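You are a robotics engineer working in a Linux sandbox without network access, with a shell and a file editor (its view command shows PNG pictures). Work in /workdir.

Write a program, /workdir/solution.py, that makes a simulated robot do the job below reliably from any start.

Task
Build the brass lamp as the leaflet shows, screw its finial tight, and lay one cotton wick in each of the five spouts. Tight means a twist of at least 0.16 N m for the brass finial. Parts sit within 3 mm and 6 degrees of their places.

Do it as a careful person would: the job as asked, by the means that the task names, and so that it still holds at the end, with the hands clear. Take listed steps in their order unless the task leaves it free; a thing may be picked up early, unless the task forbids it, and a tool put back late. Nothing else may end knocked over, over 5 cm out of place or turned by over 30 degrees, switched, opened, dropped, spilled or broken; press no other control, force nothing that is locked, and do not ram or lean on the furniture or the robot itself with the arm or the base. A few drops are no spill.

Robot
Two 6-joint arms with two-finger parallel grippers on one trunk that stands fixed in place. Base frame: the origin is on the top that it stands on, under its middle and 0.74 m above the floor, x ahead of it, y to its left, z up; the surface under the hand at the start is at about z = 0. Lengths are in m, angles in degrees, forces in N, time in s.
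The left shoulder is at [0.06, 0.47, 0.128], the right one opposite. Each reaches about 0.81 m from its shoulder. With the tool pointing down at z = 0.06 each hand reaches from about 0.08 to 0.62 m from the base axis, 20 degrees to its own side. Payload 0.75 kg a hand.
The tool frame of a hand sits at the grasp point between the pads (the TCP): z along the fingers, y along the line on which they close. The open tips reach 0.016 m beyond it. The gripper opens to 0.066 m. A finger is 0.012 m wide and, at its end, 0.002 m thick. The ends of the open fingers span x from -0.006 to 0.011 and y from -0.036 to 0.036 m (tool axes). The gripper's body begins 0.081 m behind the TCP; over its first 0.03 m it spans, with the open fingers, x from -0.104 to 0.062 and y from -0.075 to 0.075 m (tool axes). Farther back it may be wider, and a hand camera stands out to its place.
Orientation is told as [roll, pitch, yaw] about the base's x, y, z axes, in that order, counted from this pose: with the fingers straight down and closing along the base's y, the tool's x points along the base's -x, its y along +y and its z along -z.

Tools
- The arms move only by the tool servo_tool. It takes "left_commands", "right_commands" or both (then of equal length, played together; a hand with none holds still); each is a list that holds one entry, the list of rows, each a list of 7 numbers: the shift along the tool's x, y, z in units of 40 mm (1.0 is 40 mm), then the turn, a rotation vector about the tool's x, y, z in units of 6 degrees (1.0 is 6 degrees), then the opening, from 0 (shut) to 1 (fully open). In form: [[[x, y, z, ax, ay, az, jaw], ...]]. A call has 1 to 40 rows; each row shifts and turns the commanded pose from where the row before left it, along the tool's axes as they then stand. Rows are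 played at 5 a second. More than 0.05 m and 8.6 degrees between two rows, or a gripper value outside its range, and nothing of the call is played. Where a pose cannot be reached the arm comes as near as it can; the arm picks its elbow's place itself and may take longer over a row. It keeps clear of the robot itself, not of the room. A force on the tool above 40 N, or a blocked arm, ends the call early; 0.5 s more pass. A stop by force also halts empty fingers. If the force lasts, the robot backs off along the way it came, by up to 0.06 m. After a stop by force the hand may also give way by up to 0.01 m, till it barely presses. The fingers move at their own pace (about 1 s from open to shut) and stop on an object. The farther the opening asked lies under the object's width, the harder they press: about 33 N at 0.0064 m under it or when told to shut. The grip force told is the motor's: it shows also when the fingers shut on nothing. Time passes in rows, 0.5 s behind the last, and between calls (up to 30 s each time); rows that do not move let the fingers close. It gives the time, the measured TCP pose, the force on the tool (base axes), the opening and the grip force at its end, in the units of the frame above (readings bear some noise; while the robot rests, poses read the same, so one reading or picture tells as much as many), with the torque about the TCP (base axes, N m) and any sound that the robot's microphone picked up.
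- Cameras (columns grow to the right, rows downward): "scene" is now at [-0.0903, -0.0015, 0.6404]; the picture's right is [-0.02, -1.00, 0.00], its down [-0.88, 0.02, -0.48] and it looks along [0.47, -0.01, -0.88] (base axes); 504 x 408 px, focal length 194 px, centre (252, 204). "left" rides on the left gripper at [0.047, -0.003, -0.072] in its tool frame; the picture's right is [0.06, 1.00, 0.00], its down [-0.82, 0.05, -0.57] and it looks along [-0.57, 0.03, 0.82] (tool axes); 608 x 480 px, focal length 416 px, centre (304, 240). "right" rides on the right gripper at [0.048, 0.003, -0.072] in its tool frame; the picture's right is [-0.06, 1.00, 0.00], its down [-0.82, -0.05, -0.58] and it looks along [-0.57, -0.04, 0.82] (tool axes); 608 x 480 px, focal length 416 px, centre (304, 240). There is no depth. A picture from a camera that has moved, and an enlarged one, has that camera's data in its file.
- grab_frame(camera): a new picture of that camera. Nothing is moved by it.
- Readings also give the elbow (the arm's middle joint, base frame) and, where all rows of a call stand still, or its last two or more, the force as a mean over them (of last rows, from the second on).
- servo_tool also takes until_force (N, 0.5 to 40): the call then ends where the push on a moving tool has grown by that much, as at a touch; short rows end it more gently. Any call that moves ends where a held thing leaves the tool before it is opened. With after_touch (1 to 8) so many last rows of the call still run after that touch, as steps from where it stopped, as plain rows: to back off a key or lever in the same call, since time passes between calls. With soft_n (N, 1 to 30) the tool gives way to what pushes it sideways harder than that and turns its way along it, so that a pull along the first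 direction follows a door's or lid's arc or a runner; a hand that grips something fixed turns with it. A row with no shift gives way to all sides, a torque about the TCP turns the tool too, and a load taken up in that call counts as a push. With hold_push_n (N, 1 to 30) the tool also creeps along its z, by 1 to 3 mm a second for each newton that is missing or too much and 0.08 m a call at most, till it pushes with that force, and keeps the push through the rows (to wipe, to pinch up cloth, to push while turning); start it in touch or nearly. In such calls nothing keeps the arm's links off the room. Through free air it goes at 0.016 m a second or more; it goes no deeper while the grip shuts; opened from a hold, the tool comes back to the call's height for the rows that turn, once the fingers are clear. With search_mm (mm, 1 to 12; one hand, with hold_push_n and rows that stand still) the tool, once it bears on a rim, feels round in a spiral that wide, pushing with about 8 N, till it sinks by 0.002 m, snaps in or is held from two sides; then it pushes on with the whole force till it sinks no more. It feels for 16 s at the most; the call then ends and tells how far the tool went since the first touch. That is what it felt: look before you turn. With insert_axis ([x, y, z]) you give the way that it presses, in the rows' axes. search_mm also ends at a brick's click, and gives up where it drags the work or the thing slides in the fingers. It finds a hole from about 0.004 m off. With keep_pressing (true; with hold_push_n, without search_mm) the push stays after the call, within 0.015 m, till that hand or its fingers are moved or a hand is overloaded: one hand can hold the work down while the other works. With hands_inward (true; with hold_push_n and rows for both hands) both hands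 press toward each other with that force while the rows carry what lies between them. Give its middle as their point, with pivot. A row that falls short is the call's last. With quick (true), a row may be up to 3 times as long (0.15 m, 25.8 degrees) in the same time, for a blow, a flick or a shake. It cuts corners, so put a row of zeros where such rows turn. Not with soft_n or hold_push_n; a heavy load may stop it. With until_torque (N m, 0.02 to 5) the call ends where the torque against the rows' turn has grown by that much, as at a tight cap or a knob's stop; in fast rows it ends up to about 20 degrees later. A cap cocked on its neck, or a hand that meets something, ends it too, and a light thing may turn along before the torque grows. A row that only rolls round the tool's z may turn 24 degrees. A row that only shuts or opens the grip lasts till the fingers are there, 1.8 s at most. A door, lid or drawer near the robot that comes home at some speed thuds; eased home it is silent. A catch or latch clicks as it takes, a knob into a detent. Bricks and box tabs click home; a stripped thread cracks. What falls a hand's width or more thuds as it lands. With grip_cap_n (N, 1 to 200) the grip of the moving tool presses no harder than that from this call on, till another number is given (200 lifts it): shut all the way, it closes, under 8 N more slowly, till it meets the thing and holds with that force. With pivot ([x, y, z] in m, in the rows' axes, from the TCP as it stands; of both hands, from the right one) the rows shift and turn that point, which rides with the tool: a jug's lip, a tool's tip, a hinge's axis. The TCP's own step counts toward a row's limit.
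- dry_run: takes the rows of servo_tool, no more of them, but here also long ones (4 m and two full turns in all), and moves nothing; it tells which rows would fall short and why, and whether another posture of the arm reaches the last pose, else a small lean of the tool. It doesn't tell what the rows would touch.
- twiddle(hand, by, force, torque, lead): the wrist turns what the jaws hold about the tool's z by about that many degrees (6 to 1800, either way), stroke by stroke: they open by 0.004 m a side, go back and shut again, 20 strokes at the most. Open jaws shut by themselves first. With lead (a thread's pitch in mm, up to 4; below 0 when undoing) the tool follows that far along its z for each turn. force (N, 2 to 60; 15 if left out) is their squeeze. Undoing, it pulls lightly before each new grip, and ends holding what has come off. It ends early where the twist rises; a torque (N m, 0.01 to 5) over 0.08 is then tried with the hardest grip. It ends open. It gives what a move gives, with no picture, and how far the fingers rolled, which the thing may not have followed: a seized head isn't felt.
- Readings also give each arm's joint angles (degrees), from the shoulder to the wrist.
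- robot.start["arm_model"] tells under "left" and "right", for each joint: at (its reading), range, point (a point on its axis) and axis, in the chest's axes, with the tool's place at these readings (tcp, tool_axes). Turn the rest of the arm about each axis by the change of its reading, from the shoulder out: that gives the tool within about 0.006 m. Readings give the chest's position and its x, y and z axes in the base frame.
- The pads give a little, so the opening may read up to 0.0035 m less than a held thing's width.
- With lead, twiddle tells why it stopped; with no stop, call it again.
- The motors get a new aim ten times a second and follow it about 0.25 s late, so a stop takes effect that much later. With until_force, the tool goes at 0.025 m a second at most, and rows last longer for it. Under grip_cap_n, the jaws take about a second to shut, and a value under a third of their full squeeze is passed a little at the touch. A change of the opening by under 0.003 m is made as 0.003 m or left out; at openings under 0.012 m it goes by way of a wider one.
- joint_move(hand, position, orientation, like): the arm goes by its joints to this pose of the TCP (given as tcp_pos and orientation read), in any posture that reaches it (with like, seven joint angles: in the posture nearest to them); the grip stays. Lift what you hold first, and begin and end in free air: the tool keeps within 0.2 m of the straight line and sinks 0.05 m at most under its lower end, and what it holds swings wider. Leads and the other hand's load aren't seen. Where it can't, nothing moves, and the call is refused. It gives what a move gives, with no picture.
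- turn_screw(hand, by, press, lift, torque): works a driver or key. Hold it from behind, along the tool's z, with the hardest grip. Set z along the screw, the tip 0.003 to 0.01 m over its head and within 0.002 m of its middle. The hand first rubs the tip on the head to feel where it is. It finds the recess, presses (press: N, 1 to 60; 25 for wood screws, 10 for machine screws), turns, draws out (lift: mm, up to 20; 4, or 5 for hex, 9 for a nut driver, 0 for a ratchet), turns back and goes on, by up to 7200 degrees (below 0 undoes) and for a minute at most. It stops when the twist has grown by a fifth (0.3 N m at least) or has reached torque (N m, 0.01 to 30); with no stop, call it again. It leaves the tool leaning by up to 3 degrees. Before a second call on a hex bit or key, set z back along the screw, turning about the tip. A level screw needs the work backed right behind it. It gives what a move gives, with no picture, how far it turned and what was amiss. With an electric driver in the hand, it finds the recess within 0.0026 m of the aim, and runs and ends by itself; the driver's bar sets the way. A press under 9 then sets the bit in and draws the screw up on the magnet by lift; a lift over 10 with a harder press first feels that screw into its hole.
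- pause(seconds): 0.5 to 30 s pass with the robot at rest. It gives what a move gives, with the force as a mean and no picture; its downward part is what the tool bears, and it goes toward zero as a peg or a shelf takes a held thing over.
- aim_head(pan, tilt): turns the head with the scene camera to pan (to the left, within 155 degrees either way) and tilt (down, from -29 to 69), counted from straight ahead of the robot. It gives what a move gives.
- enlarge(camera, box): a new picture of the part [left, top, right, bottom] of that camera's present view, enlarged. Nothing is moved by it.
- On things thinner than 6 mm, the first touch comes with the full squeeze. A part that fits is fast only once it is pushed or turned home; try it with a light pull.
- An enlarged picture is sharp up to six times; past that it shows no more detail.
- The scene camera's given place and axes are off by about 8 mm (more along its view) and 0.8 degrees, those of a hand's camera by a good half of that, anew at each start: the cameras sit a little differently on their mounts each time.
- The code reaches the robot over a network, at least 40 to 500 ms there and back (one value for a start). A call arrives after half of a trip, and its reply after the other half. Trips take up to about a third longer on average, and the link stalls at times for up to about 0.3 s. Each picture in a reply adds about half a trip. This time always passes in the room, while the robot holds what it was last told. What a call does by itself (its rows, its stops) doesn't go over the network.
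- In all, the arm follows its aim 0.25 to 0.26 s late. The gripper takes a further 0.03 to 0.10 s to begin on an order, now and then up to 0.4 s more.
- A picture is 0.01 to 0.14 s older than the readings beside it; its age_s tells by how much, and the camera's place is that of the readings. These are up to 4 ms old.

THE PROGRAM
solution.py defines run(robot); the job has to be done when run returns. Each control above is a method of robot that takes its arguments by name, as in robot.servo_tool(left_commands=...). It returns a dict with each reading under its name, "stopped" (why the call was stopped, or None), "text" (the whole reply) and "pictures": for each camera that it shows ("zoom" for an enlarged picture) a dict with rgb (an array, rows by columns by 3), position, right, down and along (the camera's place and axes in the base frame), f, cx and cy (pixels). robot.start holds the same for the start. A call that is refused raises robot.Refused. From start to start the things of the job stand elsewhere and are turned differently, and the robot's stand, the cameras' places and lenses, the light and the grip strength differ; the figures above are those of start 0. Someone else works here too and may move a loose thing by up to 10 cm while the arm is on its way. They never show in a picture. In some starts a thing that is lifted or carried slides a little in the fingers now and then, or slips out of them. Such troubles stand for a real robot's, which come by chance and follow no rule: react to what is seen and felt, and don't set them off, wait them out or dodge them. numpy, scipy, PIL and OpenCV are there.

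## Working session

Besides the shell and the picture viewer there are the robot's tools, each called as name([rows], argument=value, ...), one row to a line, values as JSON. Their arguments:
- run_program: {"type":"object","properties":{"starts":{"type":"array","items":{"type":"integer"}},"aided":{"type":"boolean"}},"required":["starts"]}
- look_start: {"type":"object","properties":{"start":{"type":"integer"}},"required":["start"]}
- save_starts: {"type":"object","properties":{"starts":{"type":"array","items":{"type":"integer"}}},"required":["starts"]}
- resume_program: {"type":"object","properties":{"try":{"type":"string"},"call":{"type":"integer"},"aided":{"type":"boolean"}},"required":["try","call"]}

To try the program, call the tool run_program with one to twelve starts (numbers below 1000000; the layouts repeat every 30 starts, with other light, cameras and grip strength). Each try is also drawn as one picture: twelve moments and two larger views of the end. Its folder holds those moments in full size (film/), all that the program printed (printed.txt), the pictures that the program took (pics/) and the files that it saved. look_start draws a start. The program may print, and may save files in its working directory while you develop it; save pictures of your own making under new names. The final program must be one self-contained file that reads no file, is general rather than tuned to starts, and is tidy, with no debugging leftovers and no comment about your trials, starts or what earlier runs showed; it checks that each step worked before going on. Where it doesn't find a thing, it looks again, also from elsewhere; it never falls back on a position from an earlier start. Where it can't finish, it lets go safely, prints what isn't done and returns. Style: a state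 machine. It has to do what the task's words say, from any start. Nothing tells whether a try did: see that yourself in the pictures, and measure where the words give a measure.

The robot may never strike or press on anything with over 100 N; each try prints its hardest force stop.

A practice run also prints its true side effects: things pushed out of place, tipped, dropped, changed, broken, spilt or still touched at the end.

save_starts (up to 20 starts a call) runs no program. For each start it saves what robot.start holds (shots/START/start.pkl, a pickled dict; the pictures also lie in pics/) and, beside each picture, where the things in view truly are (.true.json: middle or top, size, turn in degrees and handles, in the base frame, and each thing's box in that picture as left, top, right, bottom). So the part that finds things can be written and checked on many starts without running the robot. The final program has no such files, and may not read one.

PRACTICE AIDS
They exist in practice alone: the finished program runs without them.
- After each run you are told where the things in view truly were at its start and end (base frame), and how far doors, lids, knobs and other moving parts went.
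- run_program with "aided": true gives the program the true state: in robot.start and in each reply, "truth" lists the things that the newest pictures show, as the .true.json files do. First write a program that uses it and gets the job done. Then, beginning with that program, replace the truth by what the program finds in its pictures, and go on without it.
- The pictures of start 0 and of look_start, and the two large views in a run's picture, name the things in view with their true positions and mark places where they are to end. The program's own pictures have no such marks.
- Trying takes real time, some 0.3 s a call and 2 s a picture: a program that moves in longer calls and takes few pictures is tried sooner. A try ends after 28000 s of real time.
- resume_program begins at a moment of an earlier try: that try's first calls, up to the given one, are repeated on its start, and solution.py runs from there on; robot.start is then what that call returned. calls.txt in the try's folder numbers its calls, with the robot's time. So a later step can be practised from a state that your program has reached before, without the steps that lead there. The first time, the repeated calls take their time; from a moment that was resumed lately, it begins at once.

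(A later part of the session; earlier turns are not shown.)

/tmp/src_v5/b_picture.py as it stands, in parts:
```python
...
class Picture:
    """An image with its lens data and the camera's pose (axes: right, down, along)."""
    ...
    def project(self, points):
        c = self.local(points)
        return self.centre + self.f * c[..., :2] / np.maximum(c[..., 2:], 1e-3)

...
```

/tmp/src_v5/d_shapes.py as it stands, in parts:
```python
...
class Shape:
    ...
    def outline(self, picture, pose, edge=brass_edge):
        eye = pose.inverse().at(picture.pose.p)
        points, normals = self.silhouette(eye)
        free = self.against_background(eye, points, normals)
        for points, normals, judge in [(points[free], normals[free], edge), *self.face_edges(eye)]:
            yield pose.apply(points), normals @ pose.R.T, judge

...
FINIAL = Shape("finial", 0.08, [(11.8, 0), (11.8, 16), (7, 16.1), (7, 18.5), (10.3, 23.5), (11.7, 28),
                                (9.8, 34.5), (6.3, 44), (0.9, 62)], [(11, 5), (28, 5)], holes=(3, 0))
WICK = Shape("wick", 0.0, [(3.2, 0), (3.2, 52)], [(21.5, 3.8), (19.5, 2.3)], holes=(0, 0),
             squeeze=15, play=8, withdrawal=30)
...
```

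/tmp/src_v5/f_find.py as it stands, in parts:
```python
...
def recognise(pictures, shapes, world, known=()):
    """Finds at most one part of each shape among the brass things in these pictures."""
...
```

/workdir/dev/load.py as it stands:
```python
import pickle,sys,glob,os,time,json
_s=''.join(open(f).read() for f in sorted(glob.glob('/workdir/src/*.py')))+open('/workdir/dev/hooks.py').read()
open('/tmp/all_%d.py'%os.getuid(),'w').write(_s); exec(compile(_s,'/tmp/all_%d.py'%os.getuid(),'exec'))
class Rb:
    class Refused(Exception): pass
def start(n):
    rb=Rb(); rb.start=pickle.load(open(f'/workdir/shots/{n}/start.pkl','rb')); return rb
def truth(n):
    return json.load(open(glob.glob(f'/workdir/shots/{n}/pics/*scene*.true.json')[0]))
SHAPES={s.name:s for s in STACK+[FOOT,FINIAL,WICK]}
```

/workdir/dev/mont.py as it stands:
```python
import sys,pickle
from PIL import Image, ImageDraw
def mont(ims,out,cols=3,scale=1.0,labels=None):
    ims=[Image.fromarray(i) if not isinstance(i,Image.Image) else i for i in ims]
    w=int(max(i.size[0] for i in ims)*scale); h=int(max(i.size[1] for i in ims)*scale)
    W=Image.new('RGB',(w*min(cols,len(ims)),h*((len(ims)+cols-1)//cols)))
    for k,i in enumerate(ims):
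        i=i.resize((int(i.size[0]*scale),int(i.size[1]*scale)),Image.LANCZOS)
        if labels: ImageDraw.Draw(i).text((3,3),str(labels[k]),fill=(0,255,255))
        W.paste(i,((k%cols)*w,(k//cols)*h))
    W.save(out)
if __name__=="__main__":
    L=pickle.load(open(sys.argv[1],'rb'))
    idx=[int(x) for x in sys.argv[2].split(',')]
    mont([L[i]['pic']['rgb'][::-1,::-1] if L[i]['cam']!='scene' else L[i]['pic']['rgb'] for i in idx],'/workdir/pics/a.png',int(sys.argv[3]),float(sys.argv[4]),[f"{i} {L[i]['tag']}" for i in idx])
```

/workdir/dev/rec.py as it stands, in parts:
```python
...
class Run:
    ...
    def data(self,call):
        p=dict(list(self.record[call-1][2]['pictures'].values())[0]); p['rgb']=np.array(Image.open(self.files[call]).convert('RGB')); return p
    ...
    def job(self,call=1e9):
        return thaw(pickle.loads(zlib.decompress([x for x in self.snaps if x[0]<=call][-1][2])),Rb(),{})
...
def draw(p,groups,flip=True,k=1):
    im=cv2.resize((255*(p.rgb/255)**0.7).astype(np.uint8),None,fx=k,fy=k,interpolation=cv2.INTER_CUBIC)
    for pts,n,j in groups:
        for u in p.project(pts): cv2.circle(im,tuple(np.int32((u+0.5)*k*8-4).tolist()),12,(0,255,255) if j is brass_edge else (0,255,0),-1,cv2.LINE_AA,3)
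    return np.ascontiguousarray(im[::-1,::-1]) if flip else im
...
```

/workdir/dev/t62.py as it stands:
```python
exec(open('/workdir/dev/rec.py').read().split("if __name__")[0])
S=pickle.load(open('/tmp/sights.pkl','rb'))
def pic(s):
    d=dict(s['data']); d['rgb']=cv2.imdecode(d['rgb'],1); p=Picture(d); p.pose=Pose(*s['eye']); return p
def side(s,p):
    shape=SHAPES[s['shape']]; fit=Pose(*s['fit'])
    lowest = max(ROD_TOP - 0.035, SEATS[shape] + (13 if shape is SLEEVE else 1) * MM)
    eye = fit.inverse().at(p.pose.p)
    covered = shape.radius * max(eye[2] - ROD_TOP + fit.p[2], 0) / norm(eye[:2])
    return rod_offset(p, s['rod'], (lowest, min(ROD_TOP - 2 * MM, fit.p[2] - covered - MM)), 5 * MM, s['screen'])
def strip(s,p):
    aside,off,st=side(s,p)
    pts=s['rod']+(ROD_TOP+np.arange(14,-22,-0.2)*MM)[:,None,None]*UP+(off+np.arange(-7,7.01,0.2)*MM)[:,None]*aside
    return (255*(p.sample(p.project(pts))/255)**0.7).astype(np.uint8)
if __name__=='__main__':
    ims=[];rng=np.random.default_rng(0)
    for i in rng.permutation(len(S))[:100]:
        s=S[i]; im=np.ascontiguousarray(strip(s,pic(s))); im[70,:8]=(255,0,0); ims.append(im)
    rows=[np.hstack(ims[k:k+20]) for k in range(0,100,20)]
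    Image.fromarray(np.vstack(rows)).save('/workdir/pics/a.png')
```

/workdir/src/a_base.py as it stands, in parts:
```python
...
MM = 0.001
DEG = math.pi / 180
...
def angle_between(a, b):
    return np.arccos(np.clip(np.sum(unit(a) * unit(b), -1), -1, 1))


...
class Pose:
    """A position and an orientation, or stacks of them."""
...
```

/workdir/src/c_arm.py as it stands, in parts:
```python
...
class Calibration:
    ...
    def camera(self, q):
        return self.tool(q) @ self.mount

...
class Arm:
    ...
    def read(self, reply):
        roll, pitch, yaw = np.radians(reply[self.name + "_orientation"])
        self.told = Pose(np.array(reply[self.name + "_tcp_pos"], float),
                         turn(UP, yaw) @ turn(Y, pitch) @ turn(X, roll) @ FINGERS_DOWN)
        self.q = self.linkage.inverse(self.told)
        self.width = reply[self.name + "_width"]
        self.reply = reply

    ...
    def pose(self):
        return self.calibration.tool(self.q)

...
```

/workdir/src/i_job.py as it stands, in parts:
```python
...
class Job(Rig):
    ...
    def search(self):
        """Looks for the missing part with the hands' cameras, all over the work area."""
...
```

```bash
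cd /workdir; python - <<'E'
import pickle,collections
R=pickle.load(open('/tmp/tips.pkl','rb'))
by=collections.defaultdict(lambda:collections.defaultdict(list))
for r in R:
    if r[0].startswith('018') and r[4]>0.4: by[r[0],r[3]][r[2]].append(round(float(r[5])))
for k,v in sorted(by.items()): print(k,'  '.join('%s %s'%(n.split()[0][:5],x) for n,x in v.items()))
E
grep -h "^\[.*\] dish [01]" runs/018_*/printed.txt | awk '{print $4+0>1?$4:$4, $0}' | sed -E 's/^.*\] dish //' | sort -n | head -12; grep -h "calibrated" runs/018_start{54,61,79}/printed.txt | cut -c1-220
```

```text
('018_start53', 'left') oil [0, -2]  top [2]
('018_start53', 'right') bell [4, 4, -2]  large [1]  vase [-1, -1]  small [-1]  stem [-1]  flare [-1]  finia [-3]
('018_start54', 'left') oil [1, 4]  top [7, 8, 7, 3]  finia [3, 6]
('018_start54', 'right') bell [3, 4]  large [-1, -1]  vase [-1, 0]  small [-5, -8, -8, -9, -2]  stem [-1, -3]  flare [-2]
('018_start55', 'left') oil [1, -1]
('018_start55', 'right') bell [0, -1]  large [0]  vase [1, 1]  small [3, 2, 1]  stem [-1, 3]  flare [0]  top [3, 2]  finia [3, 3]
('018_start56', 'left') oil [-3, -2]
('018_start56', 'right') bell [1, 1, 3]  large [1]  vase [1, -1]  small [0]  stem [1]  flare [0]  top [0]  finia [0, 8, 0]
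('018_start58', 'left') oil [-1, -1]
('018_start58', 'right') bell [0, 1]  large [-1]  vase [-2]  small [-4]  stem [0]  flare [-1]  top [-2, -2]  finia [-1, -3]
('018_start59', 'left') oil [-1, -1]  top [1]  finia [0, 4]
('018_start59', 'right') bell [2, 1]  large [-1]  vase [1, 2]  small [0]  stem [-1]  flare [0]
('018_start61', 'left') oil [-3, -4]
('018_start61', 'right') bell [2, 3]  large [2]  vase [2, 3, 3]  small [2, 2, 3]  stem [2, -1]  flare [1, 2]  top [2, 3, 3, 3]  finia [7, 8, 8, 8, 6, 6, 7, 8]
('018_start69', 'left') oil [-2, -1]  finia [1, 0]
('018_start69', 'right') bell [4, 4, 1, 1, 2, 5]  large [1]  vase [1, 2]  small [1]  stem [1]  flare [1]  top [1]
('018_start72', 'left') oil [-2, -5]
('018_start72', 'right') bell [3, 3]  large [2]  vase [1, 2]  small [1]  stem [0]  flare [1]  top [1]  finia [0, 1, 1, 1]
('018_start73', 'left') oil [-3, -1]
('018_start73', 'right') bell [5, 6, 6]  large [4]  vase [2, 3]  small [3]  stem [1]  flare [3]
('018_start79', 'left') oil [-5, -6, -8, -9, -4, -2]  top [-2, -2]  finia [-1]
('018_start79', 'right') bell [6, 10]  large [3]  vase [3, 5]  small [2]  stem [2]  flare [2]
('018_start82', 'left') oil [-2, -2]
('018_start82', 'right') bell [-2, -2, -2, -3]  large [0]  vase [-1, 0, 0, 0]  small [-1]  stem [1]  flare [0]  top [1, 1]
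[ 24    47] calibrated left [2.36 0.89 1.99 4.   4.55 3.32 1.77] [-0.52  0.67  0.18  3.68  2.57  3.7 ] [  9.82 -21.06   0.91] [-0.39 -0.49 -0.52] [ 1.78 -3.49 -2.36]
[ 39    91] calibrated right [2.1  4.21 1.39 1.79 0.93 2.12 3.5 ] [-0.35  0.06  0.2   2.    2.13  0.43] [  7.53 -20.86   1.29] [-0.06 -0.05 -0.35] [-4.82 -4.37  5.08]
[ 23    48] calibrated left [0.98 1.46 0.65 2.33 2.81 1.55 1.25] [-0.67  0.28  0.35  2.71  0.81  1.21] [ 4.33 -8.13 -0.06] [ 0.28 -0.39 -0.67] [ 0.23  1.52 -2.64]
[ 39    87] calibrated right [1.12 5.23 1.16 3.36 0.67 0.83 1.71] [-0.94  0.06 -0.08  4.36  1.67 -2.16] [-1.7  -8.85 -0.78] [ 0.36 -0.07 -0.94] [ 2.5  -2.23 -5.75]
[ 23    46] calibrated left [1.38 0.98 1.11 1.09 1.08 1.54 1.48] [ 0.08  0.28 -0.07  0.4  -0.2   4.73] [ 2.39 -1.96  1.12] [-0.06  0.04  0.08] [ 3.54 -0.2  -0.07]
[ 38    89] calibrated right [0.35 0.58 0.43 1.24 0.7  0.9  0.54] [ 0.16  0.82 -0.01 -1.1   1.04  6.83] [10.5  -0.7   2.39] [ 0.15 -0.56  0.16] [4.6  2.75 1.44]awk: cmd. line:1: {print $4+0>1?$4:$4, $0}
awk: cmd. line:1:              ^ syntax error
```

```bash
cd /workdir; cat > dev/t68.py <<'E'
exec(open('/workdir/dev/t62.py').read().split("if __name__=='__main__':\n    ims")[0])
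F=pickle.load(open('/tmp/refits.pkl','rb'))
ims=[];labels=[]
for s,o in zip(S,F):
    if s['shape']=='finial' and s['tag'] in('018_start55','018_start59','018_start56','017_start40','016_start22','018_start54'):
        p=pic(s); b=max(o,key=lambda x:x[0]); im=(255*(p.rgb/255)**0.7).astype(np.uint8)
        for pts,n,j in FINIAL.outline(p,Pose(b[2],b[3])):
            for u in p.project(pts): cv2.circle(im,tuple(np.int32(u).tolist()),2,(255,0,255),-1)
        ims.append(np.ascontiguousarray(im[::-1,::-1][:,120:490])); labels.append('%s %d %.2f %.1f'%(s['tag'][-2:],s['call'],b[0],(b[2][2]-s['pose'][0][2])/MM))
mont(ims[:15],'/workdir/pics/a.png',5,0.8,labels)
E
python dev/t68.py
```

```text
(no output)
```

View /workdir/pics/a.png

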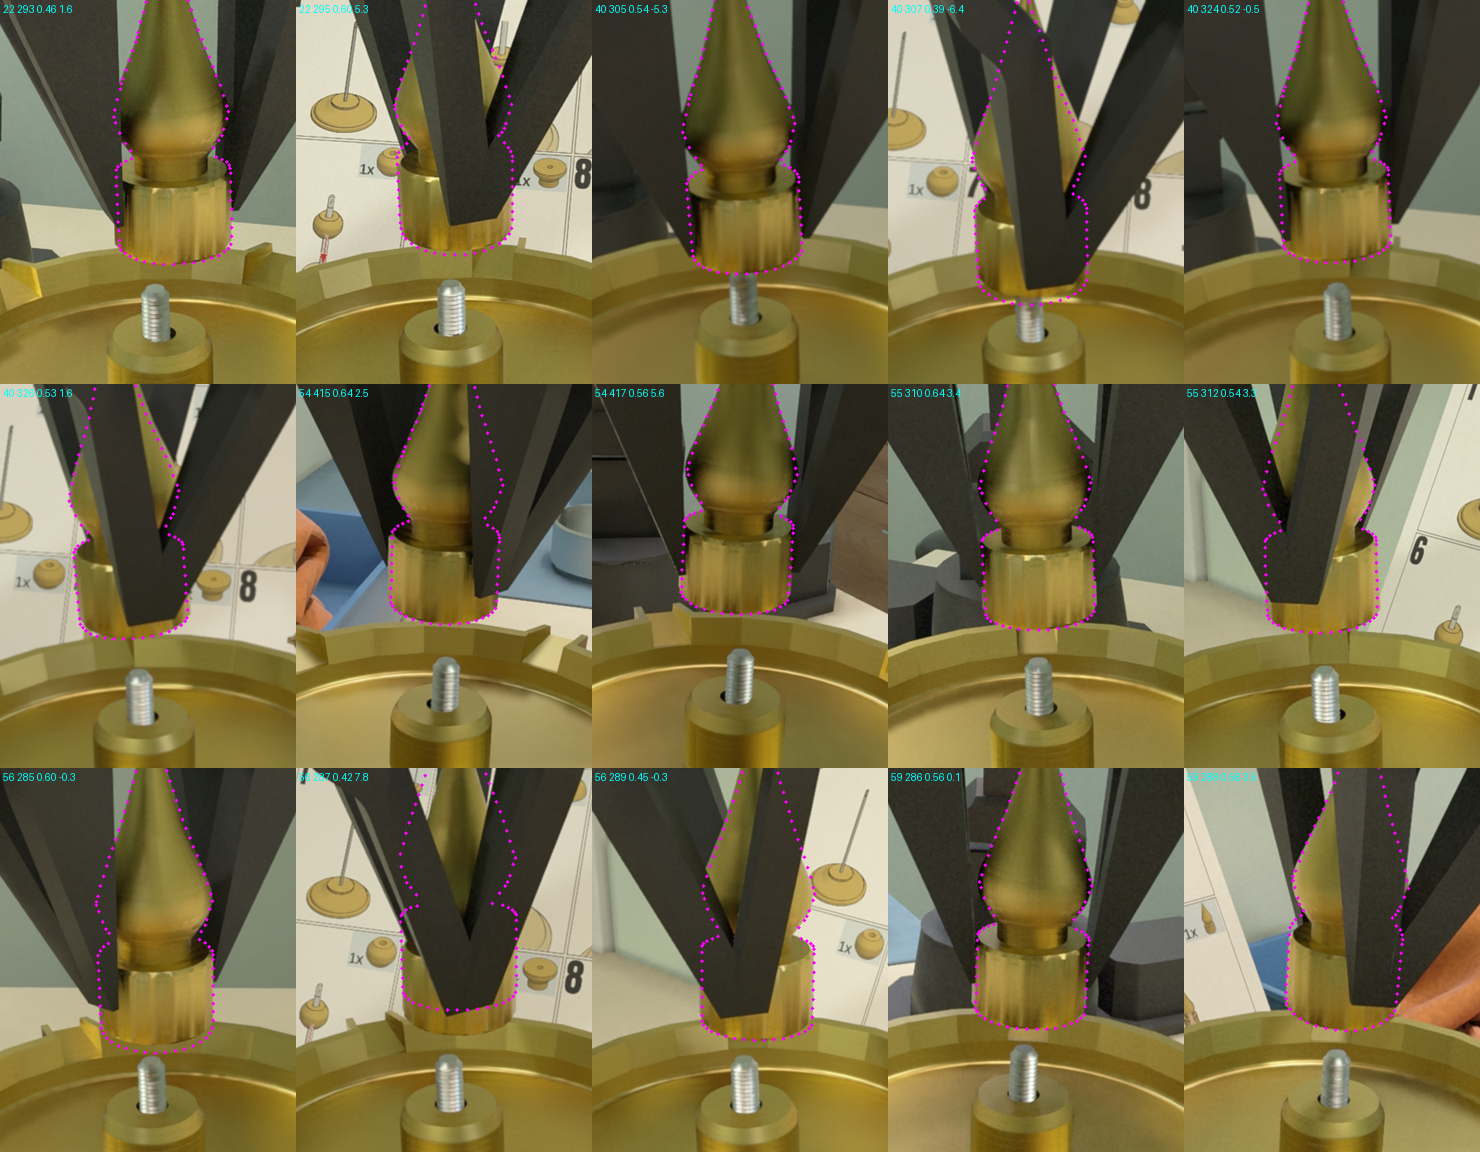

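```bash
cd /workdir; for d in runs/01[78]_*; do echo -n "${d:5} "; grep -E "\] dish [01]" $d/printed.txt | python -c "
import sys,re
for l in sys.stdin:
    m=re.search(r'dish ([\d.]+) (\d+) \[(.*?)\] \[.*?\] \[(.*?)\]',l); print('%s:%s(%s)'%(m.group(1),m.group(3).split()[2],m.group(4).split()[2]),end=' ')
print()"; done; cat dev/edit.py; cat dev/mock.py
```

```text
017_start36 0.70:0.76(0.) 0.60:0.72(0.7) 0.84:-1.(1.78) 0.56:0.04(1.14) 0.66:1.27(0.) 0.93:0.09(1.17) 
017_start38 0.70:-0.36(0.) 0.69:-0.38(-0.5) 0.86:0.33(-0.54) 0.91:0.24(0.01) 0.64:0.56(0.) 0.93:0.21(-0.26) 
017_start39 0.73:-2.2(0.) 0.73:0.11(-2.09) 0.63:0.95(-1.68) 0.88:-0.08(-0.72) 0.51:-0.68(-0.69) 0.96:0.32(-1.35) 0.72:-0.56(-1.35) 0.75:-0.2(-1.69) 0.95:0.84(-1.64) 0.75:0.13(-1.64) 0.78:-0.23(-1.44) 0.83:-0.92(-1.36) 0.73:0.17(-1.97) 0.67:0.62(-1.51) 0.50:-0.35(-1.01) 0.56:0.45(-1.31) 0.50:-0.09(-0.68) 0.95:-0.23(-0.69) 0.71:-1.5(-0.69) 0.79:0.26(-2.05) 0.94:0.42(-1.56) 0.11:0.28(-1.56) 0.94:0.83(-1.56) 
017_start40 0.67:3.55(0.) 0.70:-0.64(3.82) 0.61:0.66(3.06) 0.86:0.06(3.62) 0.87:-0.06(3.51) 0.94:1.06(2.48) 0.76:1.15(2.48) 0.75:0.1(3.66) 0.69:-0.17(3.69) 0.60:0.26(3.76) 0.95:-0.51(3.99) 0.90:0.42(3.37) 0.92:0.13(3.8) 0.90:-0.42(3.91) 0.93:1.01(2.57) 
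017_start41 0.74:-0.83(0.) 0.67:-0.07(-0.75) 0.72:-0.54(0.) 0.47:-0.09(-0.33) 0.54:0.36(-0.46) 0.97:-0.83(-0.44) 
017_start42 0.77:-1.28(0.) 0.68:-0.98(-1.2) 0.68:0.62(0.) 0.46:0.35(0.43) 0.50:0.06(0.93) 0.95:0.73(-2.07) 
017_start45 0.76:0.27(0.) 0.56:-0.66(0.) 0.63:-0.19(-0.66) 0.47:0.82(-0.52) 0.61:0.07(0.08) 0.96:-1.58(0.13) 
017_start46 0.69:0.03(0.) 0.66:0.51(-0.16) 0.48:-0.28(0.) 0.72:-1.52(0.28) 0.70:0.96(-1.62) 0.94:-0.74(0.94) 
017_start47 0.72:-1.32(0.) 0.60:0.19(-1.19) 0.70:-0.63(-0.82) 0.85:0.35(-1.18) 0.49:0.08(0.) 0.94:-0.24(-1.37) 0.77:0.82(-1.37) 0.68:-0.45(-0.18) 0.94:-1.74(-0.04) 
017_start49 
017_start50 0.68:-1.25(0.) 0.76:1.3(-1.12) 0.83:-1.83(0.92) 0.65:0.34(-0.87) 0.70:0.23(-0.55) 0.92:-0.36(-0.28) 
017_start51 0.56:0.06(0.) 0.48:-1.86(0.02) 0.49:-0.42(-1.71) 0.54:1.48(-2.12) 0.71:-1.2(-0.27) 0.94:-0.04(-1.22) 
018_start53 0.66:0.31(0.) 0.63:-0.8(0.27) 0.66:1.(-0.58) 0.78:-0.81(0.) 0.46:-0.56(-1.) 0.46:1.09(-1.61) 0.92:-1.42(0.39) 0.61:-0.27(0.39) 0.65:-0.05(0.21) 0.93:-0.77(0.03) 
018_start54 0.56:-2.26(0.) 0.77:1.07(-2.16) 0.76:-1.51(-0.23) 0.76:-0.31(-1.29) 0.72:1.22(-1.87) 0.94:-0.82(-0.71) 
018_start55 0.74:-0.79(0.) 0.63:0.(-1.05) 0.81:-0.71(-0.6) 0.57:1.4(-1.11) 0.65:0.82(0.) 0.94:-0.82(0.16) 0.96:-0.95(0.16) 0.90:0.42(-1.09) 0.93:0.49(-0.96) 
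018_start56 0.80:-0.56(0.) 0.72:0.05(-0.44) 0.89:-1.21(0.07) 0.57:0.59(-1.35) 0.94:0.11(-0.9) 0.93:-0.16(-1.21) 
018_start58 0.75:0.56(0.) 0.68:0.06(0.38) 0.85:-0.56(0.) 0.50:0.75(-0.6) 0.71:0.12(-0.06) 0.91:-1.41(0.75) 0.90:-1.02(0.75) 0.86:-0.22(-0.31) 0.91:0.12(-0.43) 0.96:0.11(-0.43) 0.93:0.71(-0.45) 0.92:-0.28(-0.02) 
018_start59 0.80:1.06(0.) 0.67:-1.05(1.68) 0.75:-0.27(0.97) 0.74:0.44(0.32) 0.73:-0.25(0.96) 0.94:-0.81(0.53) 
018_start61 
018_start69 0.74:0.61(0.) 0.76:-0.(0.63) 0.65:0.47(0.8) 0.84:-0.26(1.08) 0.74:0.46(0.77) 0.96:-0.28(1.04) 
018_start72 0.75:-0.44(0.) 0.70:-0.6(-0.37) 0.67:0.54(0.) 0.58:-0.71(0.46) 0.52:1.25(-0.06) 0.96:0.27(-1.09) 
018_start73 
018_start79 0.78:-1.14(0.) 0.66:-1.12(0.) 0.59:1.81(-1.07) 0.87:0.65(0.79) 0.49:0.41(1.13) 0.95:0.01(1.37) 0.50:-0.17(1.37) 0.51:0.16(1.09) 0.95:0.04(1.2) 
018_start82 
def edit(p,pairs):
    p='/workdir/'+p; s=open(p).read()
    for old,new in pairs:
        if isinstance(old,tuple):
            i=s.index(old[0]); j=s.index(old[1],i) if old[1] else len(s); s=s[:i]+new+s[j:]
        else:
            assert s.count(old)==1,(p,old,s.count(old)); s=s.replace(old,new)
    open(p,'w').write(s)
"""Offline stand-in for the robot: exact kinematics, crude pictures, simple gripping. mock.py [fault=..] N ..."""
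exec(open('/workdir/dev/t14.py').read().split("if __name__")[0])
BOX=lambda lo,hi: np.array([[x,y,z] for x in(lo[0],hi[0]) for y in(lo[1],hi[1]) for z in(lo[2],hi[2])])
class Mock:
    class Refused(Exception): pass
    def __init__(s,n,faults=()):
        s.start=start(n).start; s.W=true_world(n); s.time=0; s.faults=faults; s.rng=np.random.default_rng(n); s.tight=False
        s.arms={h:Arm(s,h) for h in('left','right')}; s.lens={c:Picture(d) for c,d in s.start['pictures'].items()}
        for a in s.arms.values(): a.cmd=a.linkage.forward(a.command); a.w=0.066; a.part=None; a.rel=None
        s.depth=None; s.picks=0; s.moment=0; s.sounds=[]
        for sh in SEATS:
            if not any(p.shape is sh for p in s.W.loose):
                spots,_=free_spots(s.W,Part(sh,ORIGIN),None); s.W.loose.append(Part(sh,Pose.upright(spots[-1]))); print('  (mock put',sh.name,')')
    def parts(s): return s.W.loose+s.W.built+[a.part for a in s.arms.values() if a.part]
    def reply(s,stopped=None):
        r=dict(stopped=stopped,text='',time=s.time,pictures={})
        for h,a in s.arms.items():
            T=a.linkage.forward(a.q); R=T.R@FINGERS_DOWN
            r[h+'_tcp_pos']=T.p.round(4).tolist(); r[h+'_orientation']=np.degrees([math.atan2(R[2,1],R[2,2]),-math.asin(R[2,0]),math.atan2(R[1,0],R[0,0])]).round(1).tolist()
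            r[h+'_width']=a.w; r[h+'_grip_force']=25. if a.part else 0.; r[h+'_contact_force']=[0,0,0]; r[h+'_moment']=[0,0,s.moment if a.part else 0]
        return r
    def go(s,a):
        c=a.linkage.inverse(a.cmd.shifted(getattr(a,'noise',0))); c=c if np.isfinite(c).all() else a.linkage.inverse(a.cmd); assert np.isfinite(c).all(),'out of reach'
        lo,hi=a.band(c); a.q=np.clip(a.q,c+lo,c+hi); W=s.W
        if not a.part: return
        T=a.linkage.forward(a.q); p=a.part; new=T@a.rel; sh=p.shape; off=norm(flat(new.p-W.rod(0))); floor=None; stop=None
        if sh is FINIAL and (s.depth is not None or off<1.5*MM and new.p[2]<THREAD_START):
            d=rotation_vector(new.R@p.pose.R.T)[2]; s.depth=(s.depth or 0)-d/2/math.pi*PITCH; s.moment=0.05
            if s.depth>THREAD_START-SEATS[FINIAL]: s.depth=THREAD_START-SEATS[FINIAL]; s.tight=True; s.moment=0.2
            floor=THREAD_START-max(s.depth,0)
            if s.depth<=0.03*MM and new.p[2]>THREAD_START or s.depth<0: s.depth=None; floor=max(THREAD_START,new.p[2])
            a.q=a.linkage.inverse(T.shifted((floor-new.p[2])*UP))
        elif sh is not WICK and 1.2*MM<off<sh.profile[0,0] and p.pose.p[2]>ROD_TOP-1*MM>new.p[2]-1*MM:
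            a.q=a.linkage.inverse(T.shifted((ROD_TOP-new.p[2])*UP))
        p.pose=a.linkage.forward(a.q)@a.rel
        return stop
    def release(s,a):
        p,W=a.part,s.W; a.part=None; off=norm(flat(p.pose.p-W.rod(0))); up=lambda z:Pose(W.rod(z),swing(p.pose.axis,UP*np.sign(p.pose.axis[2]))@p.pose.R)
        if p.shape is FINIAL and s.depth is not None: p.pose=up(THREAD_START-s.depth); W.built.append(p)
        elif p.shape is WICK and W.placed(DISH) and norm(flat(p.middle-W.rod(0)))<0.07:
            sl='slide' in s.faults and s.rng.random()<.4; print('  (mock wick slides)') if sl else 0; p.pose=p.pose.shifted(-0.7*MM*UP-(4*MM*p.pose.axis if sl else 0)); W.built.append(p); seats=W.placed(DISH).pose@WICK_SEATS; k=np.argmin(norm(seats.at(WICK.middle)-p.middle)); print('  (mock wick miss',(p.middle-seats[k].at(WICK.middle))/MM,')')
        elif p.shape is not WICK and abs(p.pose.axis[2])>0.9 and norm(flat(p.middle-W.rod(0)))<3*MM and p.middle[2]-p.shape.height/2<ROD_TOP:
            p.pose=Pose(W.rod(SEATS[p.shape]),p.pose.R if p.pose.axis[2]>0 else p.pose.R@turn(X,math.pi)); p.pose=up(SEATS[p.shape]); W.built.append(p)
        else:
            if norm(flat(p.middle-W.rod(0)))<0.09: p.pose=p.pose.shifted(flat(free_spots(W,p,None)[0][0]-p.middle))
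            tilt=angle_between(p.pose.axis,UP); rests=np.concatenate([p.shape.rests,math.pi-p.shape.rests]) if p.shape.reversible else p.shape.rests
            t=rests[np.argmin(abs(rests-tilt))]; ax=math.cos(t)*UP+math.sin(t)*unit(flat(p.pose.axis)+1e-9); R=swing(p.pose.axis,ax)@p.pose.R
            p.pose=W.rested(p.shape,Pose(p.middle-R@p.shape.middle,R)); W.loose.append(p)
    def jaw(s,a,w):
        if a.part:
            if w>a.w: s.release(a); a.w=w
            return
        T=a.linkage.forward(a.q)
        if w<a.w:
            ys=np.arange(-a.w/2,a.w/2,0.25*MM)
            for p in s.W.loose+[b for b in s.W.built if b.shape in(FINIAL,WICK)]:
                ins=np.array([p.shape.distance(p.pose.inverse().apply(T.apply(np.array([3.1*MM,0,z*MM])+np.outer(ys,Y))))<=0 for z in(15,13,11,9,7)]).any(0)
                if ins.sum()>3 and np.ptp(ys[ins])>w:
                    a.w=np.ptp(ys[ins])-0.3*MM; a.part=p; (s.W.loose if p in s.W.loose else s.W.built).remove(p)
                    p.pose=p.pose.shifted(-(ys[ins].max()+ys[ins].min())/2*flat(T.R[:,1])); a.rel=T.inverse()@p.pose; s.picks+=1; s.rows=0; return
        a.w=w
    def servo_tool(s,left_commands=None,right_commands=None,quick=False,**o):
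        a=s.arms['left' if left_commands else 'right']; rows=np.array((left_commands or right_commands)[0]); s.time+=0.7
        noise=s.rng.normal(size=3)*0.6*MM
        assert 1<=len(rows)<=40 and np.isfinite(rows).all()
        for r in rows:
            assert norm(r[:3])*0.04<0.05*(3 if quick else 1) and norm(r[3:6])*6<8.6*(3 if quick else 1) and 0<=r[6]<=1
            a.cmd=a.cmd@Pose(r[:3]*0.04,rotation(r[3:6]*6*DEG)); a.noise=noise; stop=s.go(a); s.jaw(a,r[6]*0.066); s.time+=0.2
            if a.part:
                s.rows+=1
                if ('drop%d'%s.picks) in s.faults and s.rows==14: s.release(a); a.w=0; print('  (mock drop)'); return s.reply('the held thing left the tool')
            T=a.linkage.forward(a.q); gap=s.W.gaps(moved_balls(T,hand_balls(a.w))).min(-1)
            if gap.min()<-2.5*MM: print('  (mock touch',a.name,gap/MM,')')
            if stop and 'until_torque' in o: a.cmd=T; return s.reply(stop)
        return s.reply()
    def joint_move(s,hand,position,orientation,like):
        a=s.arms[hand]; r,p,y=np.radians(orientation); a.cmd=Pose(np.array(position),turn(UP,y)@turn(Y,p)@turn(X,r)@FINGERS_DOWN); s.go(a); s.time+=1.5; return s.reply()
    def pause(s,seconds): s.time+=seconds; return s.reply()
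    def aim_head(s,pan,tilt): return s.reply()
    def grab_frame(s,camera): return s.enlarge(camera,None)
    def enlarge(s,camera,box):
        L=s.lens[camera]; a=s.arms.get(camera); pose=a.linkage.forward(a.q)@a.calibration.told_mount if a else L.told
        b=box or [0,0,*L.size]; k=L.size[0]/(b[2]-b[0]); size=(L.size[0],int(round((b[3]-b[1])*k))); c=(L.centre+0.5-b[:2])*k
        d=dict(rgb=np.zeros((size[1]*2,size[0]*2,3),np.uint8),position=pose.p,right=pose.R[:,0],down=pose.R[:,1],along=pose.R[:,2],f=L.f*k*2,cx=c[0]*2,cy=c[1]*2)
        pic=Picture(d); im=np.zeros_like(d['rgb']); im[:]=(215,205,175); W=s.W
        def fill(pts,col):
            if pic.local(pts)[:,2].min()>0.004: cv2.fillConvexPoly(im,cv2.convexHull(np.int32(np.clip(pic.project(pts),-2e4,2e4)*8)),col,shift=3)
        for x in np.arange(-0.14,0.139,0.04):
            for y in np.arange(-0.29,0.289,0.058): fill(W.board.apply(BOX((max(x-1e-3,-.1392),max(y-1e-3,-.2892),0.001),(min(x+.04,.1392),min(y+.058,.2892),0.011))),(125,62,50))
        for x in(-1,1): fill(W.board.apply(W.rails+x*RAIL_OFFSET*X+BOX((-.003,-.09,.012),(.003,.09,.02))),(70,40,30))
        items=[]; T=W.foot.pose
        for p in [W.foot]+s.parts():
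            for i,l in enumerate(p.shape.lumps()):
                g=(1-0.12*(i%2))*{SLEEVE:.62,FINIAL:.7}.get(p.shape,1); pts=p.pose.apply(l); items.append((pts,(150,148,138) if p.shape is WICK else (200*g,160*g,60*g),-0.04 if p.shape is WICK and p in W.built else -0.04 if p.shape in (SLEEVE,FINIAL) and p in W.built and len(W.built)>9 else 0))
            if p.shape is DISH and p in W.built and unit(pose.p-p.middle)[2]>0.8:
                A=heading(np.arange(48)*math.pi/24); items.append((p.pose.apply(0.0542*A+0.025*UP),(110,85,30),-0.0125)); items.append((p.pose.apply(0.05*A+0.013*UP),(200,160,60),-0.026))
            if p.shape is not WICK and p is not W.foot:
                for z,r,sg in((0,p.shape.holes[0],-1),(p.shape.floor,p.shape.holes[1],1)):
                    if r and sg*(p.pose.inverse().at(pose.p)[2]-z)>0: items.append((p.pose.apply(r*heading(np.arange(16)*math.pi/8)+z*UP),(40,30,12),-0.02 if p not in W.built else 0))
        top=max([0.044]+[p.pose.p[2]+p.shape.floor for p in W.built if p.shape is not WICK])
        for z in np.arange(top,ROD_TOP-1e-4,0.002):
            if not any(p.shape is not WICK and p.shape.distance(p.pose.inverse().at(W.rod(z+0.001)))<=0 for p in s.parts()):
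                r=THREAD_RADIUS if z>ROD_TOP-THREAD_LENGTH else ROD_RADIUS; ring=r*heading(np.arange(16)*math.pi/8)
                items.append((np.vstack([ring+W.rod(z),ring+W.rod(min(z+.002,ROD_TOP))]),(130,100,35),-0.03))
        for b in s.arms.values():
            for side in(-1,1):
                f=np.vstack([FINGER,FINGER[[0,4]]*[1,0,1]+[0,.012,0]]); items.append((b.linkage.forward(b.q).apply((f+[0,b.w/2,0])*[1,side,1]),(25,25,28),-0.008))
        for it in sorted(items,key=lambda it:-norm(it[0].mean(0)-pose.p)-(it[2] if len(it)>2 else 0)): fill(it[0],it[1])
        d.update(rgb=cv2.resize(im,size,interpolation=cv2.INTER_AREA),f=L.f*k,cx=c[0],cy=c[1]); s.last=d['rgb']; s.time+=0.2
        if os.environ.get('PICS'): cv2.imwrite('/tmp/mock/%03d.png'%CLOCK[0].calls,d['rgb'][...,::-1])
        return dict(stopped=None,text='',pictures={'zoom' if box else camera:d})
if __name__=='__main__':
    os.makedirs('/tmp/mock',exist_ok=True); os.chdir('/tmp/mock')
    for extra in [a for a in sys.argv[1:] if a.endswith('.py')]: exec(open('/workdir/'+extra).read())
    for n in [int(a) for a in sys.argv[1:] if a.isdigit()]:
        m=Mock(n,sys.argv[1:]); t0=time.time(); KEPT.clear(); SNAPS.clear(); run(m)
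        print('RESULT',n,'built',len(m.W.built),'tight',m.tight,'loose',[p.shape.name for p in m.W.loose],'time %.0f cpu %.0f calls %d'%(m.time,time.time()-t0,CLOCK[0].calls),flush=True)
```

```bash
cd /workdir; cat dev/t57.py; for r in 015 016 017 018; do python dev/t57.py $r; done 2>&1 | cut -c1-220
```

```text
exec(open('/workdir/dev/rec.py').read().split("if __name__")[0])
for d in sorted(glob.glob('/workdir/runs/0*')):
    tag=os.path.basename(d)
    if int(tag[:3])<int(sys.argv[1]): continue
    try: r=Run(tag)
    except Exception as e: continue
    for i,(n,a,rep) in enumerate(r.record):
        if isinstance(rep,str): continue
        if rep.get('stopped') and 'held thing' in rep['stopped']:
            try:
                job=r.job(i+1); label=[s[1] for s in r.snaps if s[0]<=i][-1]
                arm=job.plan.arm; name=job.plan.part.shape.name
                p=np.array(rep[arm.name+'_tcp_pos']); first=[s[0] for s in r.snaps if s[0]<=i and s[1]=='pick'][-1]
                closed=[k for k in range(first,i+1) if r.record[k][1].get('grip_cap_n')]
                t0=r.record[closed[0]][2]['time'] if closed else 0
                print(tag,i+1,label,name,arm.name,'tcp',(p*1000).round(),'from rod %.0f'%(1000*norm(flat(p-job.world.rod(0)))),'from pick %.0f'%(1000*norm(flat(p-job.plan.part.middle))),'after %.1f s'%(rep['time']-t0),rep['stopped'][:90], 'thud' if 'thud' in rep['text'] else '')
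            except Exception as e: print(tag,i+1,'?',e)
015_start1 444 screw finial left tcp [268.  72. 250.] from rod 5 from pick 148 after 975.3 s stopped in row 4 (left hand): the held thing left the tool; the commanded pose is now the  
015_start1 493 screw finial left tcp [274.  73. 252.] from rod 11 from pick 150 after 1058.1 s stopped in row 4 (left hand): the held thing left the tool; the commanded pose is now the  
015_start1 500 screw finial left tcp [274.  73. 251.] from rod 11 from pick 151 after 1069.7 s stopped in row 4 (left hand): the held thing left the tool; the commanded pose is now the  
015_start1 507 screw finial left tcp [275.  74. 250.] from rod 9 from pick 151 after 1081.4 s stopped in row 5 (left hand): the held thing left the tool; the commanded pose is now the  
015_start1 514 screw finial left tcp [284.  77. 246.] from rod 4 from pick 155 after 1093.7 s stopped in row 5 (left hand): the held thing left the tool; the commanded pose is now the  
015_start1 591 screw finial left tcp [300.  90. 247.] from rod 9 from pick 158 after 1218.6 s stopped in row 5 (left hand): the held thing left the tool; the commanded pose is now the  
015_start13 328 pick oil dish right tcp [ 299. -138.   90.] from rod 171 from pick 62 after 662.3 s stopped in row 5 (right hand): the held thing left the tool; the commanded pose is now the 
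015_start18 131 thread small collar left tcp [309.  77. 140.] from rod 143 from pick 114 after 271.1 s stopped in row 5 (left hand): the held thing left the tool; the commanded pose is now the  
015_start4 155 thread small collar left tcp [256. 235. 135.] from rod 165 from pick 70 after 312.8 s stopped in row 4 (left hand): the held thing left the tool; the commanded pose is now the  
015_start4 641 screw finial left tcp [269.  74. 242.] from rod 12 from pick 156 after 1229.6 s stopped in row 10 (left hand): the held thing left the tool; the commanded pose is now the 
015_start7 651 screw finial left tcp [359.  68. 249.] from rod 28 from pick 123 after 1317.9 s stopped in row 8 (left hand): the held thing left the tool; the commanded pose is now the  
016_start13 298 thread top sleeve right tcp [161. -46. 171.] from rod 188 from pick 90 after 637.2 s stopped in row 11 (right hand): the held thing left the tool; the commanded pose is now th 
016_start18 143 thread small collar left tcp [308.  54. 162.] from rod 120 from pick 133 after 295.0 s stopped in row 6 (left hand): the held thing left the tool; the commanded pose is now the  
016_start7 221 thread oil dish right tcp [342.   3. 282.] from rod 70 from pick 144 after 449.4 s stopped in row 15 (right hand): the held thing left the tool; the commanded pose is now th thud
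017_start45 208 pick oil dish right tcp [ 355. -199.   84.] from rod 191 from pick 63 after 2.4 s stopped in row 5 (right hand): the held thing left the tool; the commanded pose is now the 
018_start58 135 pick small collar left tcp [141. 246.  75.] from rod 265 from pick 4 after 2.0 s stopped in row 5 (left hand): the held thing left the tool; the commanded pose is now the  
018_start79 141 thread small collar left tcp [330. 174. 141.] from rod 203 from pick 99 after 5.5 s stopped in row 5 (left hand): the held thing left the tool; the commanded pose is now the  
018_start82 92 thread large collar left tcp [344. 189. 225.] from rod 86 from pick 116 after 5.5 s stopped in row 8 (left hand): the held thing left the tool; the commanded pose is now the  thud
018_start82 318 pick finial left tcp [188. 111.  67.] from rod 131 from pick 12 after 2.2 s stopped in row 5 (left hand): the held thing left the tool; the commanded pose is now the  
016_start13 298 thread top sleeve right tcp [161. -46. 171.] from rod 188 from pick 90 after 637.2 s stopped in row 11 (right hand): the held thing left the tool; the commanded pose is now th 
016_start18 143 thread small collar left tcp [308.  54. 162.] from rod 120 from pick 133 after 295.0 s stopped in row 6 (left hand): the held thing left the tool; the commanded pose is now the  
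016_start7 221 thread oil dish right tcp [342.   3. 282.] from rod 70 from pick 144 after 449.4 s stopped in row 15 (right hand): the held thing left the tool; the commanded pose is now th thud
017_start45 208 pick oil dish right tcp [ 355. -199.   84.] from rod 191 from pick 63 after 2.4 s stopped in row 5 (right hand): the held thing left the tool; the commanded pose is now the 
018_start58 135 pick small collar left tcp [141. 246.  75.] from rod 265 from pick 4 after 2.0 s stopped in row 5 (left hand): the held thing left the tool; the commanded pose is now the  
018_start79 141 thread small collar left tcp [330. 174. 141.] from rod 203 from pick 99 after 5.5 s stopped in row 5 (left hand): the held thing left the tool; the commanded pose is now the  
018_start82 92 thread large collar left tcp [344. 189. 225.] from rod 86 from pick 116 after 5.5 s stopped in row 8 (left hand): the held thing left the tool; the commanded pose is now the  thud
018_start82 318 pick finial left tcp [188. 111.  67.] from rod 131 from pick 12 after 2.2 s stopped in row 5 (left hand): the held thing left the tool; the commanded pose is now the  
017_start45 208 pick oil dish right tcp [ 355. -199.   84.] from rod 191 from pick 63 after 2.4 s stopped in row 5 (right hand): the held thing left the tool; the commanded pose is now the 
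018_start58 135 pick small collar left tcp [141. 246.  75.] from rod 265 from pick 4 after 2.0 s stopped in row 5 (left hand): the held thing left the tool; the commanded pose is now the  
018_start79 141 thread small collar left tcp [330. 174. 141.] from rod 203 from pick 99 after 5.5 s stopped in row 5 (left hand): the held thing left the tool; the commanded pose is now the  
018_start82 92 thread large collar left tcp [344. 189. 225.] from rod 86 from pick 116 after 5.5 s stopped in row 8 (left hand): the held thing left the tool; the commanded pose is now the  thud
018_start82 318 pick finial left tcp [188. 111.  67.] from rod 131 from pick 12 after 2.2 s stopped in row 5 (left hand): the held thing left the tool; the commanded pose is now the  
018_start58 135 pick small collar left tcp [141. 246.  75.] from rod 265 from pick 4 after 2.0 s stopped in row 5 (left hand): the held thing left the tool; the commanded pose is now the  
018_start79 141 thread small collar left tcp [330. 174. 141.] from rod 203 from pick 99 after 5.5 s stopped in row 5 (left hand): the held thing left the tool; the commanded pose is now the  
018_start82 92 thread large collar left tcp [344. 189. 225.] from rod 86 from pick 116 after 5.5 s stopped in row 8 (left hand): the held thing left the tool; the commanded pose is now the  thud
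018_start82 318 pick finial left tcp [188. 111.  67.] from rod 131 from pick 12 after 2.2 s stopped in row 5 (left hand): the held thing left the tool; the commanded pose is now the  
```

```bash
cd /workdir; cat > dev/t69.py <<'E'
exec(open('/workdir/dev/rec.py').read().split("if __name__")[0])
import re
ims=[];labels=[]
for d in sorted(glob.glob('/workdir/runs/01[678]*')):
    tag=os.path.basename(d); L=open(d+'/printed.txt').read().split('\n'); r=None
    for i,l in enumerate(L):
        if "isn't seen where it was" in l:
            r=r or Run(tag); c=int(L[i+1][1:4]); job=r.job(c); part=job.plan.part; arm=job.plan.arm
            p=Picture(r.data(c)); p.pose=arm.calibration.camera(arm.q)
            t0=time.time(); f=[] if part.shape is WICK else recognise([p],[part.shape],job.world,[q for q in job.world.parts if q is not part])
            print(tag,c,part.shape.name,L[i-1][12:28],[(round(x.score,2),(x.middle-part.middle)/MM,round(angle_between(x.pose.axis,part.pose.axis)/DEG)) for x in f],'%.1f s'%(time.time()-t0))
            ims.append(draw(p,list((f[0] if f else part).shape.outline(p,(f[0] if f else part).pose)))); labels.append('%s %d'%(tag[-2:],c))
mont(ims[-24:],'/workdir/pics/a.png',6,0.42,labels[-24:])
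E
python dev/t69.py
```

```text
016_start13 252 top sleeve close look 0.00  [] 0.1 s
016_start3 41 bell piece close look 0.05  [] 0.1 s
017_start38 75 large collar close look 0.00  [(np.float64(0.91), array([27.39, 67.33,  0.32]), 1)] 0.1 s
018_start54 76 large collar close look 0.02  [(np.float64(0.92), array([-49.49,  43.34,  -8.39]), 26)] 0.1 s
018_start55 450 wick STATE pick [] 0.0 s
018_start56 204 oil dish close look 0.10  [(np.float64(0.75), array([-39.23,  35.11,  -0.03]), 1)] 0.4 s
018_start58 274 finial close look 0.58  [(np.float64(0.65), array([ 0.74, -0.2 ,  2.09]), 2)] 1.1 s
018_start59 160 stem bead close look 0.07  [] 0.1 s
018_start61 103 vase piece close look 0.08  [(np.float64(0.91), array([14.15, 51.18,  0.13]), 1)] 0.3 s
018_start73 231 top sleeve close look 0.28  [(np.float64(0.66), array([ 0.3 ,  1.37, -2.17]), 86)] 0.8 s
018_start73 240 top sleeve close look 0.15  [(np.float64(0.65), array([ 0.83,  1.06, -1.64]), 85)] 0.8 s
018_start73 249 top sleeve close look 0.25  [(np.float64(0.74), array([ 0.59,  1.02, -2.42]), 95)] 0.6 s
018_start73 258 top sleeve close look 0.15  [(np.float64(0.63), array([ 0.72,  0.96, -1.7 ]), 95)] 0.7 s
018_start73 267 top sleeve close look 0.25  [(np.float64(0.85), array([ 0.3 ,  1.32, -2.42]), 95)] 0.3 s
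018_start73 277 top sleeve close look 0.25  [(np.float64(0.73), array([ 0.71,  1.13, -1.77]), 95)] 0.5 s
018_start73 286 top sleeve close look 0.23  [(np.float64(0.64), array([ 0.59,  1.35, -1.69]), 95)] 0.6 s
018_start82 77 large collar close look 0.12  [(np.float64(0.93), array([26.11, 62.88, -0.12]), 0)] 0.1 s
018_start82 102 large collar close look 0.00  [] 0.1 s
```

View /workdir/pics/a.png

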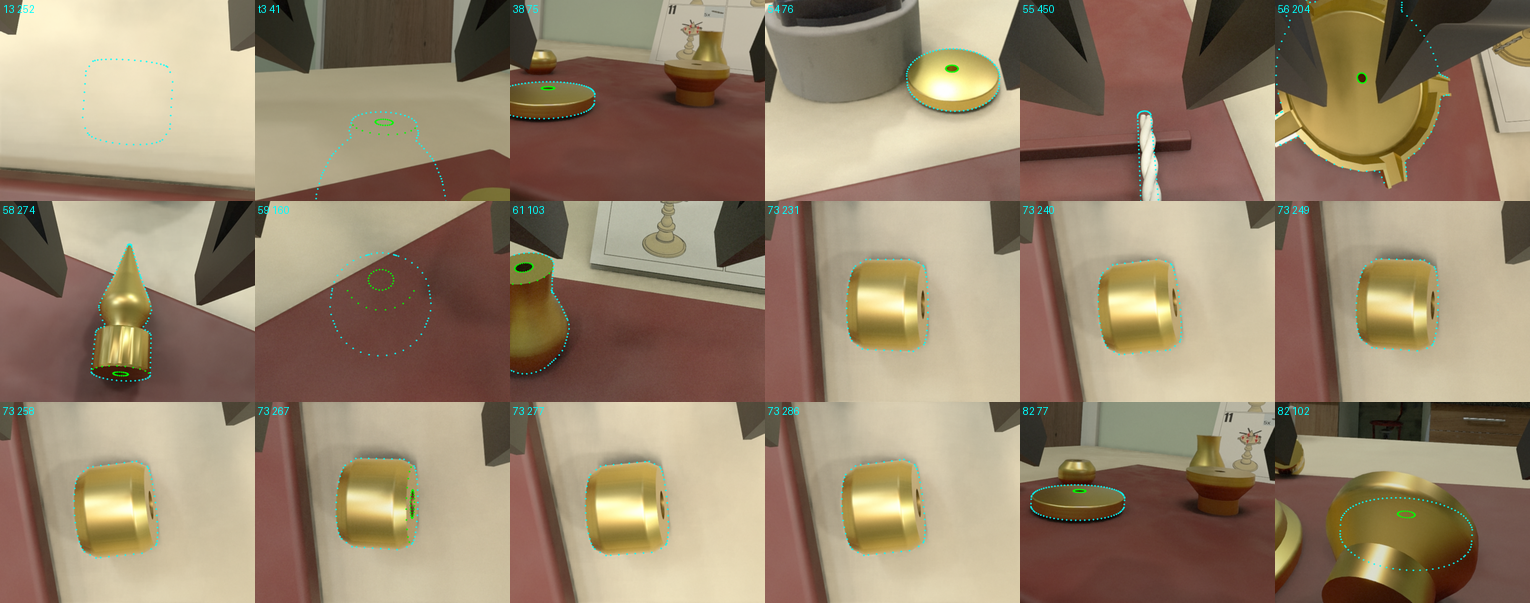

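```bash
cd /workdir; sed -n 96,146p runs/018_start82/printed.txt | grep -v wick | cut -c1-200; grep -h "close look [01]" runs/01[678]_*/printed.txt | sed -E 's/.*close look ([0-9.]+).*/\1/' | sort -n | head -45 | tr '\n' ' '; python dev/rec.py 018_start82 97,98,99 3 1
```

```text
[ 88   186]      settle [-1.42 -0.37  0.5 ]
[ 89   188] closed 50.90 54.00 27.00
[ 91   190] in hand 0.55 0.67 74 [-3.67  1.39  4.6 ] [-0.25 -0.84  0.36] 50.90
[ 91   190] STATE thread
[ 92   194]    TEXT servo_tool ['heard: thud', 'stopped in row 8 (left hand): the held thing left the tool; the commanded pose is now the measured one']
Setback: the left arm was stopped: stopped in row 8 (left hand): the held thing left the tool; the commanded pose is now the measured one
[ 92   194] STATE recover
[ 96   198] STATE survey
[100   203] foot again 0.73 76 [ 0.05 -0.2  -0.09]
[100   203]    foot [318.48 106.02  28.  ] 0.00 0.00
[100   203]    oil dish [389.02 -99.78  24.42] 0.39 0.96
[100   203]    top sleeve [162.16 -13.92   8.82] 0.02 1.03
[100   203]    vase piece [430.32 259.66  34.46] 0.05 1.01
[100   203]    stem bead [326.54 332.78  21.95] 0.03 0.98
[100   203]    small collar [266.42 358.9   17.52] 0.14 0.97
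[100   203]    flared piece [340.13 205.2   28.94] 65.99 0.96
[100   203]    large collar [291.68 209.97  17.42] 0.12 0.86
[100   203]    finial [177.8  118.6   23.49] 90.59 0.84
[100   203] STATE calibrate_arms
[100   203] STATE choose
[100   203] plan large collar thread left 2.60 tilt 50.00 goal [0. 0. 1.] [-33.  37.  88. -26.  97. 152.] [-35.  34.  79. -45.  90. 123.]
[100   203] STATE pick
[102   215] close look 0.00 [ 4.34 -1.01  0.13] [ 0.11 -0.09  0.01]
Setback: the large collar isn't seen where it was
[102   215] STATE recover
[104   218] STATE survey
[108   225] foot again 0.73 76 [ 0.02 -0.02 -0.1 ]
[108   225]    foot [318.5 106.   28. ] 0.00 0.00
[108   225]    oil dish [389.01 -99.79  24.43] 0.38 0.97
[108   225]    top sleeve [162.15 -13.95   8.86] 0.03 1.03
[108   225]    vase piece [430.42 259.88  34.44] 0.16 1.00
[108   225]    flared piece [340.17 205.2   28.95] 66.04 0.96
[108   225]    stem bead [326.47 332.73  21.97] 0.05 0.95
[108   225]    small collar [266.41 358.91  17.52] 0.12 0.93
[108   225]    finial [182.42 120.25  15.28] 118.61 0.87
[108   225]    large collar [291.63 209.93  17.43] 0.12 0.86
[108   225] STATE calibrate_arms
[108   225] STATE choose
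[108   225] plan large collar thread left 2.95 tilt 50.00 goal [0. 0. 1.] [ -71.    8.  142.   89.   41. -140.] [ -74.   29.   88.   48.   81. -121.]
0.00 0.00 0.00 0.02 0.05 0.07 0.08 0.10 0.12 0.15 0.15 0.23 0.25 0.25 0.25 0.28 0.58 0.62 0.65 0.65 0.65 0.66 0.66 0.67 0.68 0.69 0.69 0.69 0.70 0.70 0.71 0.71 0.71 0.72 0.72 0.72 0.72 0.73 0.73 0.73 0.73 0.73 0.74 0.74 0.74 Traceback (most recent call last):
  File "/workdir/dev/rec.py", line 39, in <module>
    if len(sys.argv)>2: r.show([int(c) for c in sys.argv[2].split(',')],int(sys.argv[3]) if len(sys.argv)>3 else 3,float(sys.argv[4]) if len(sys.argv)>4 else 1)
                        ~~~~~~^^^^^^^^^^^^^^^^^^^^^^^^^^^^^^^^^^^^^^^^^^^^^^^^^^^^^^^^^^^^^^^^^^^^^^^^^^^^^^^^^^^^^^^^^^^^^^^^^^^^^^^^^^^^^^^^^^^^^^^^^^^^^^^^^^
  File "/workdir/dev/rec.py", line 27, in show
    a=self.record[c-1][1]; rgb=self.data(c)['rgb']
                               ~~~~~~~~~^^^
  File "/workdir/dev/rec.py", line 14, in data
    p=dict(list(self.record[call-1][2]['pictures'].values())[0]); p['rgb']=np.array(Image.open(self.files[call]).convert('RGB')); return p
           ~~~~~~~~~~~~~~~~~~~~~~~~~~~~~~~~~~~~~~~~~~~~~~~~~^^^
IndexError: list index out of range
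```

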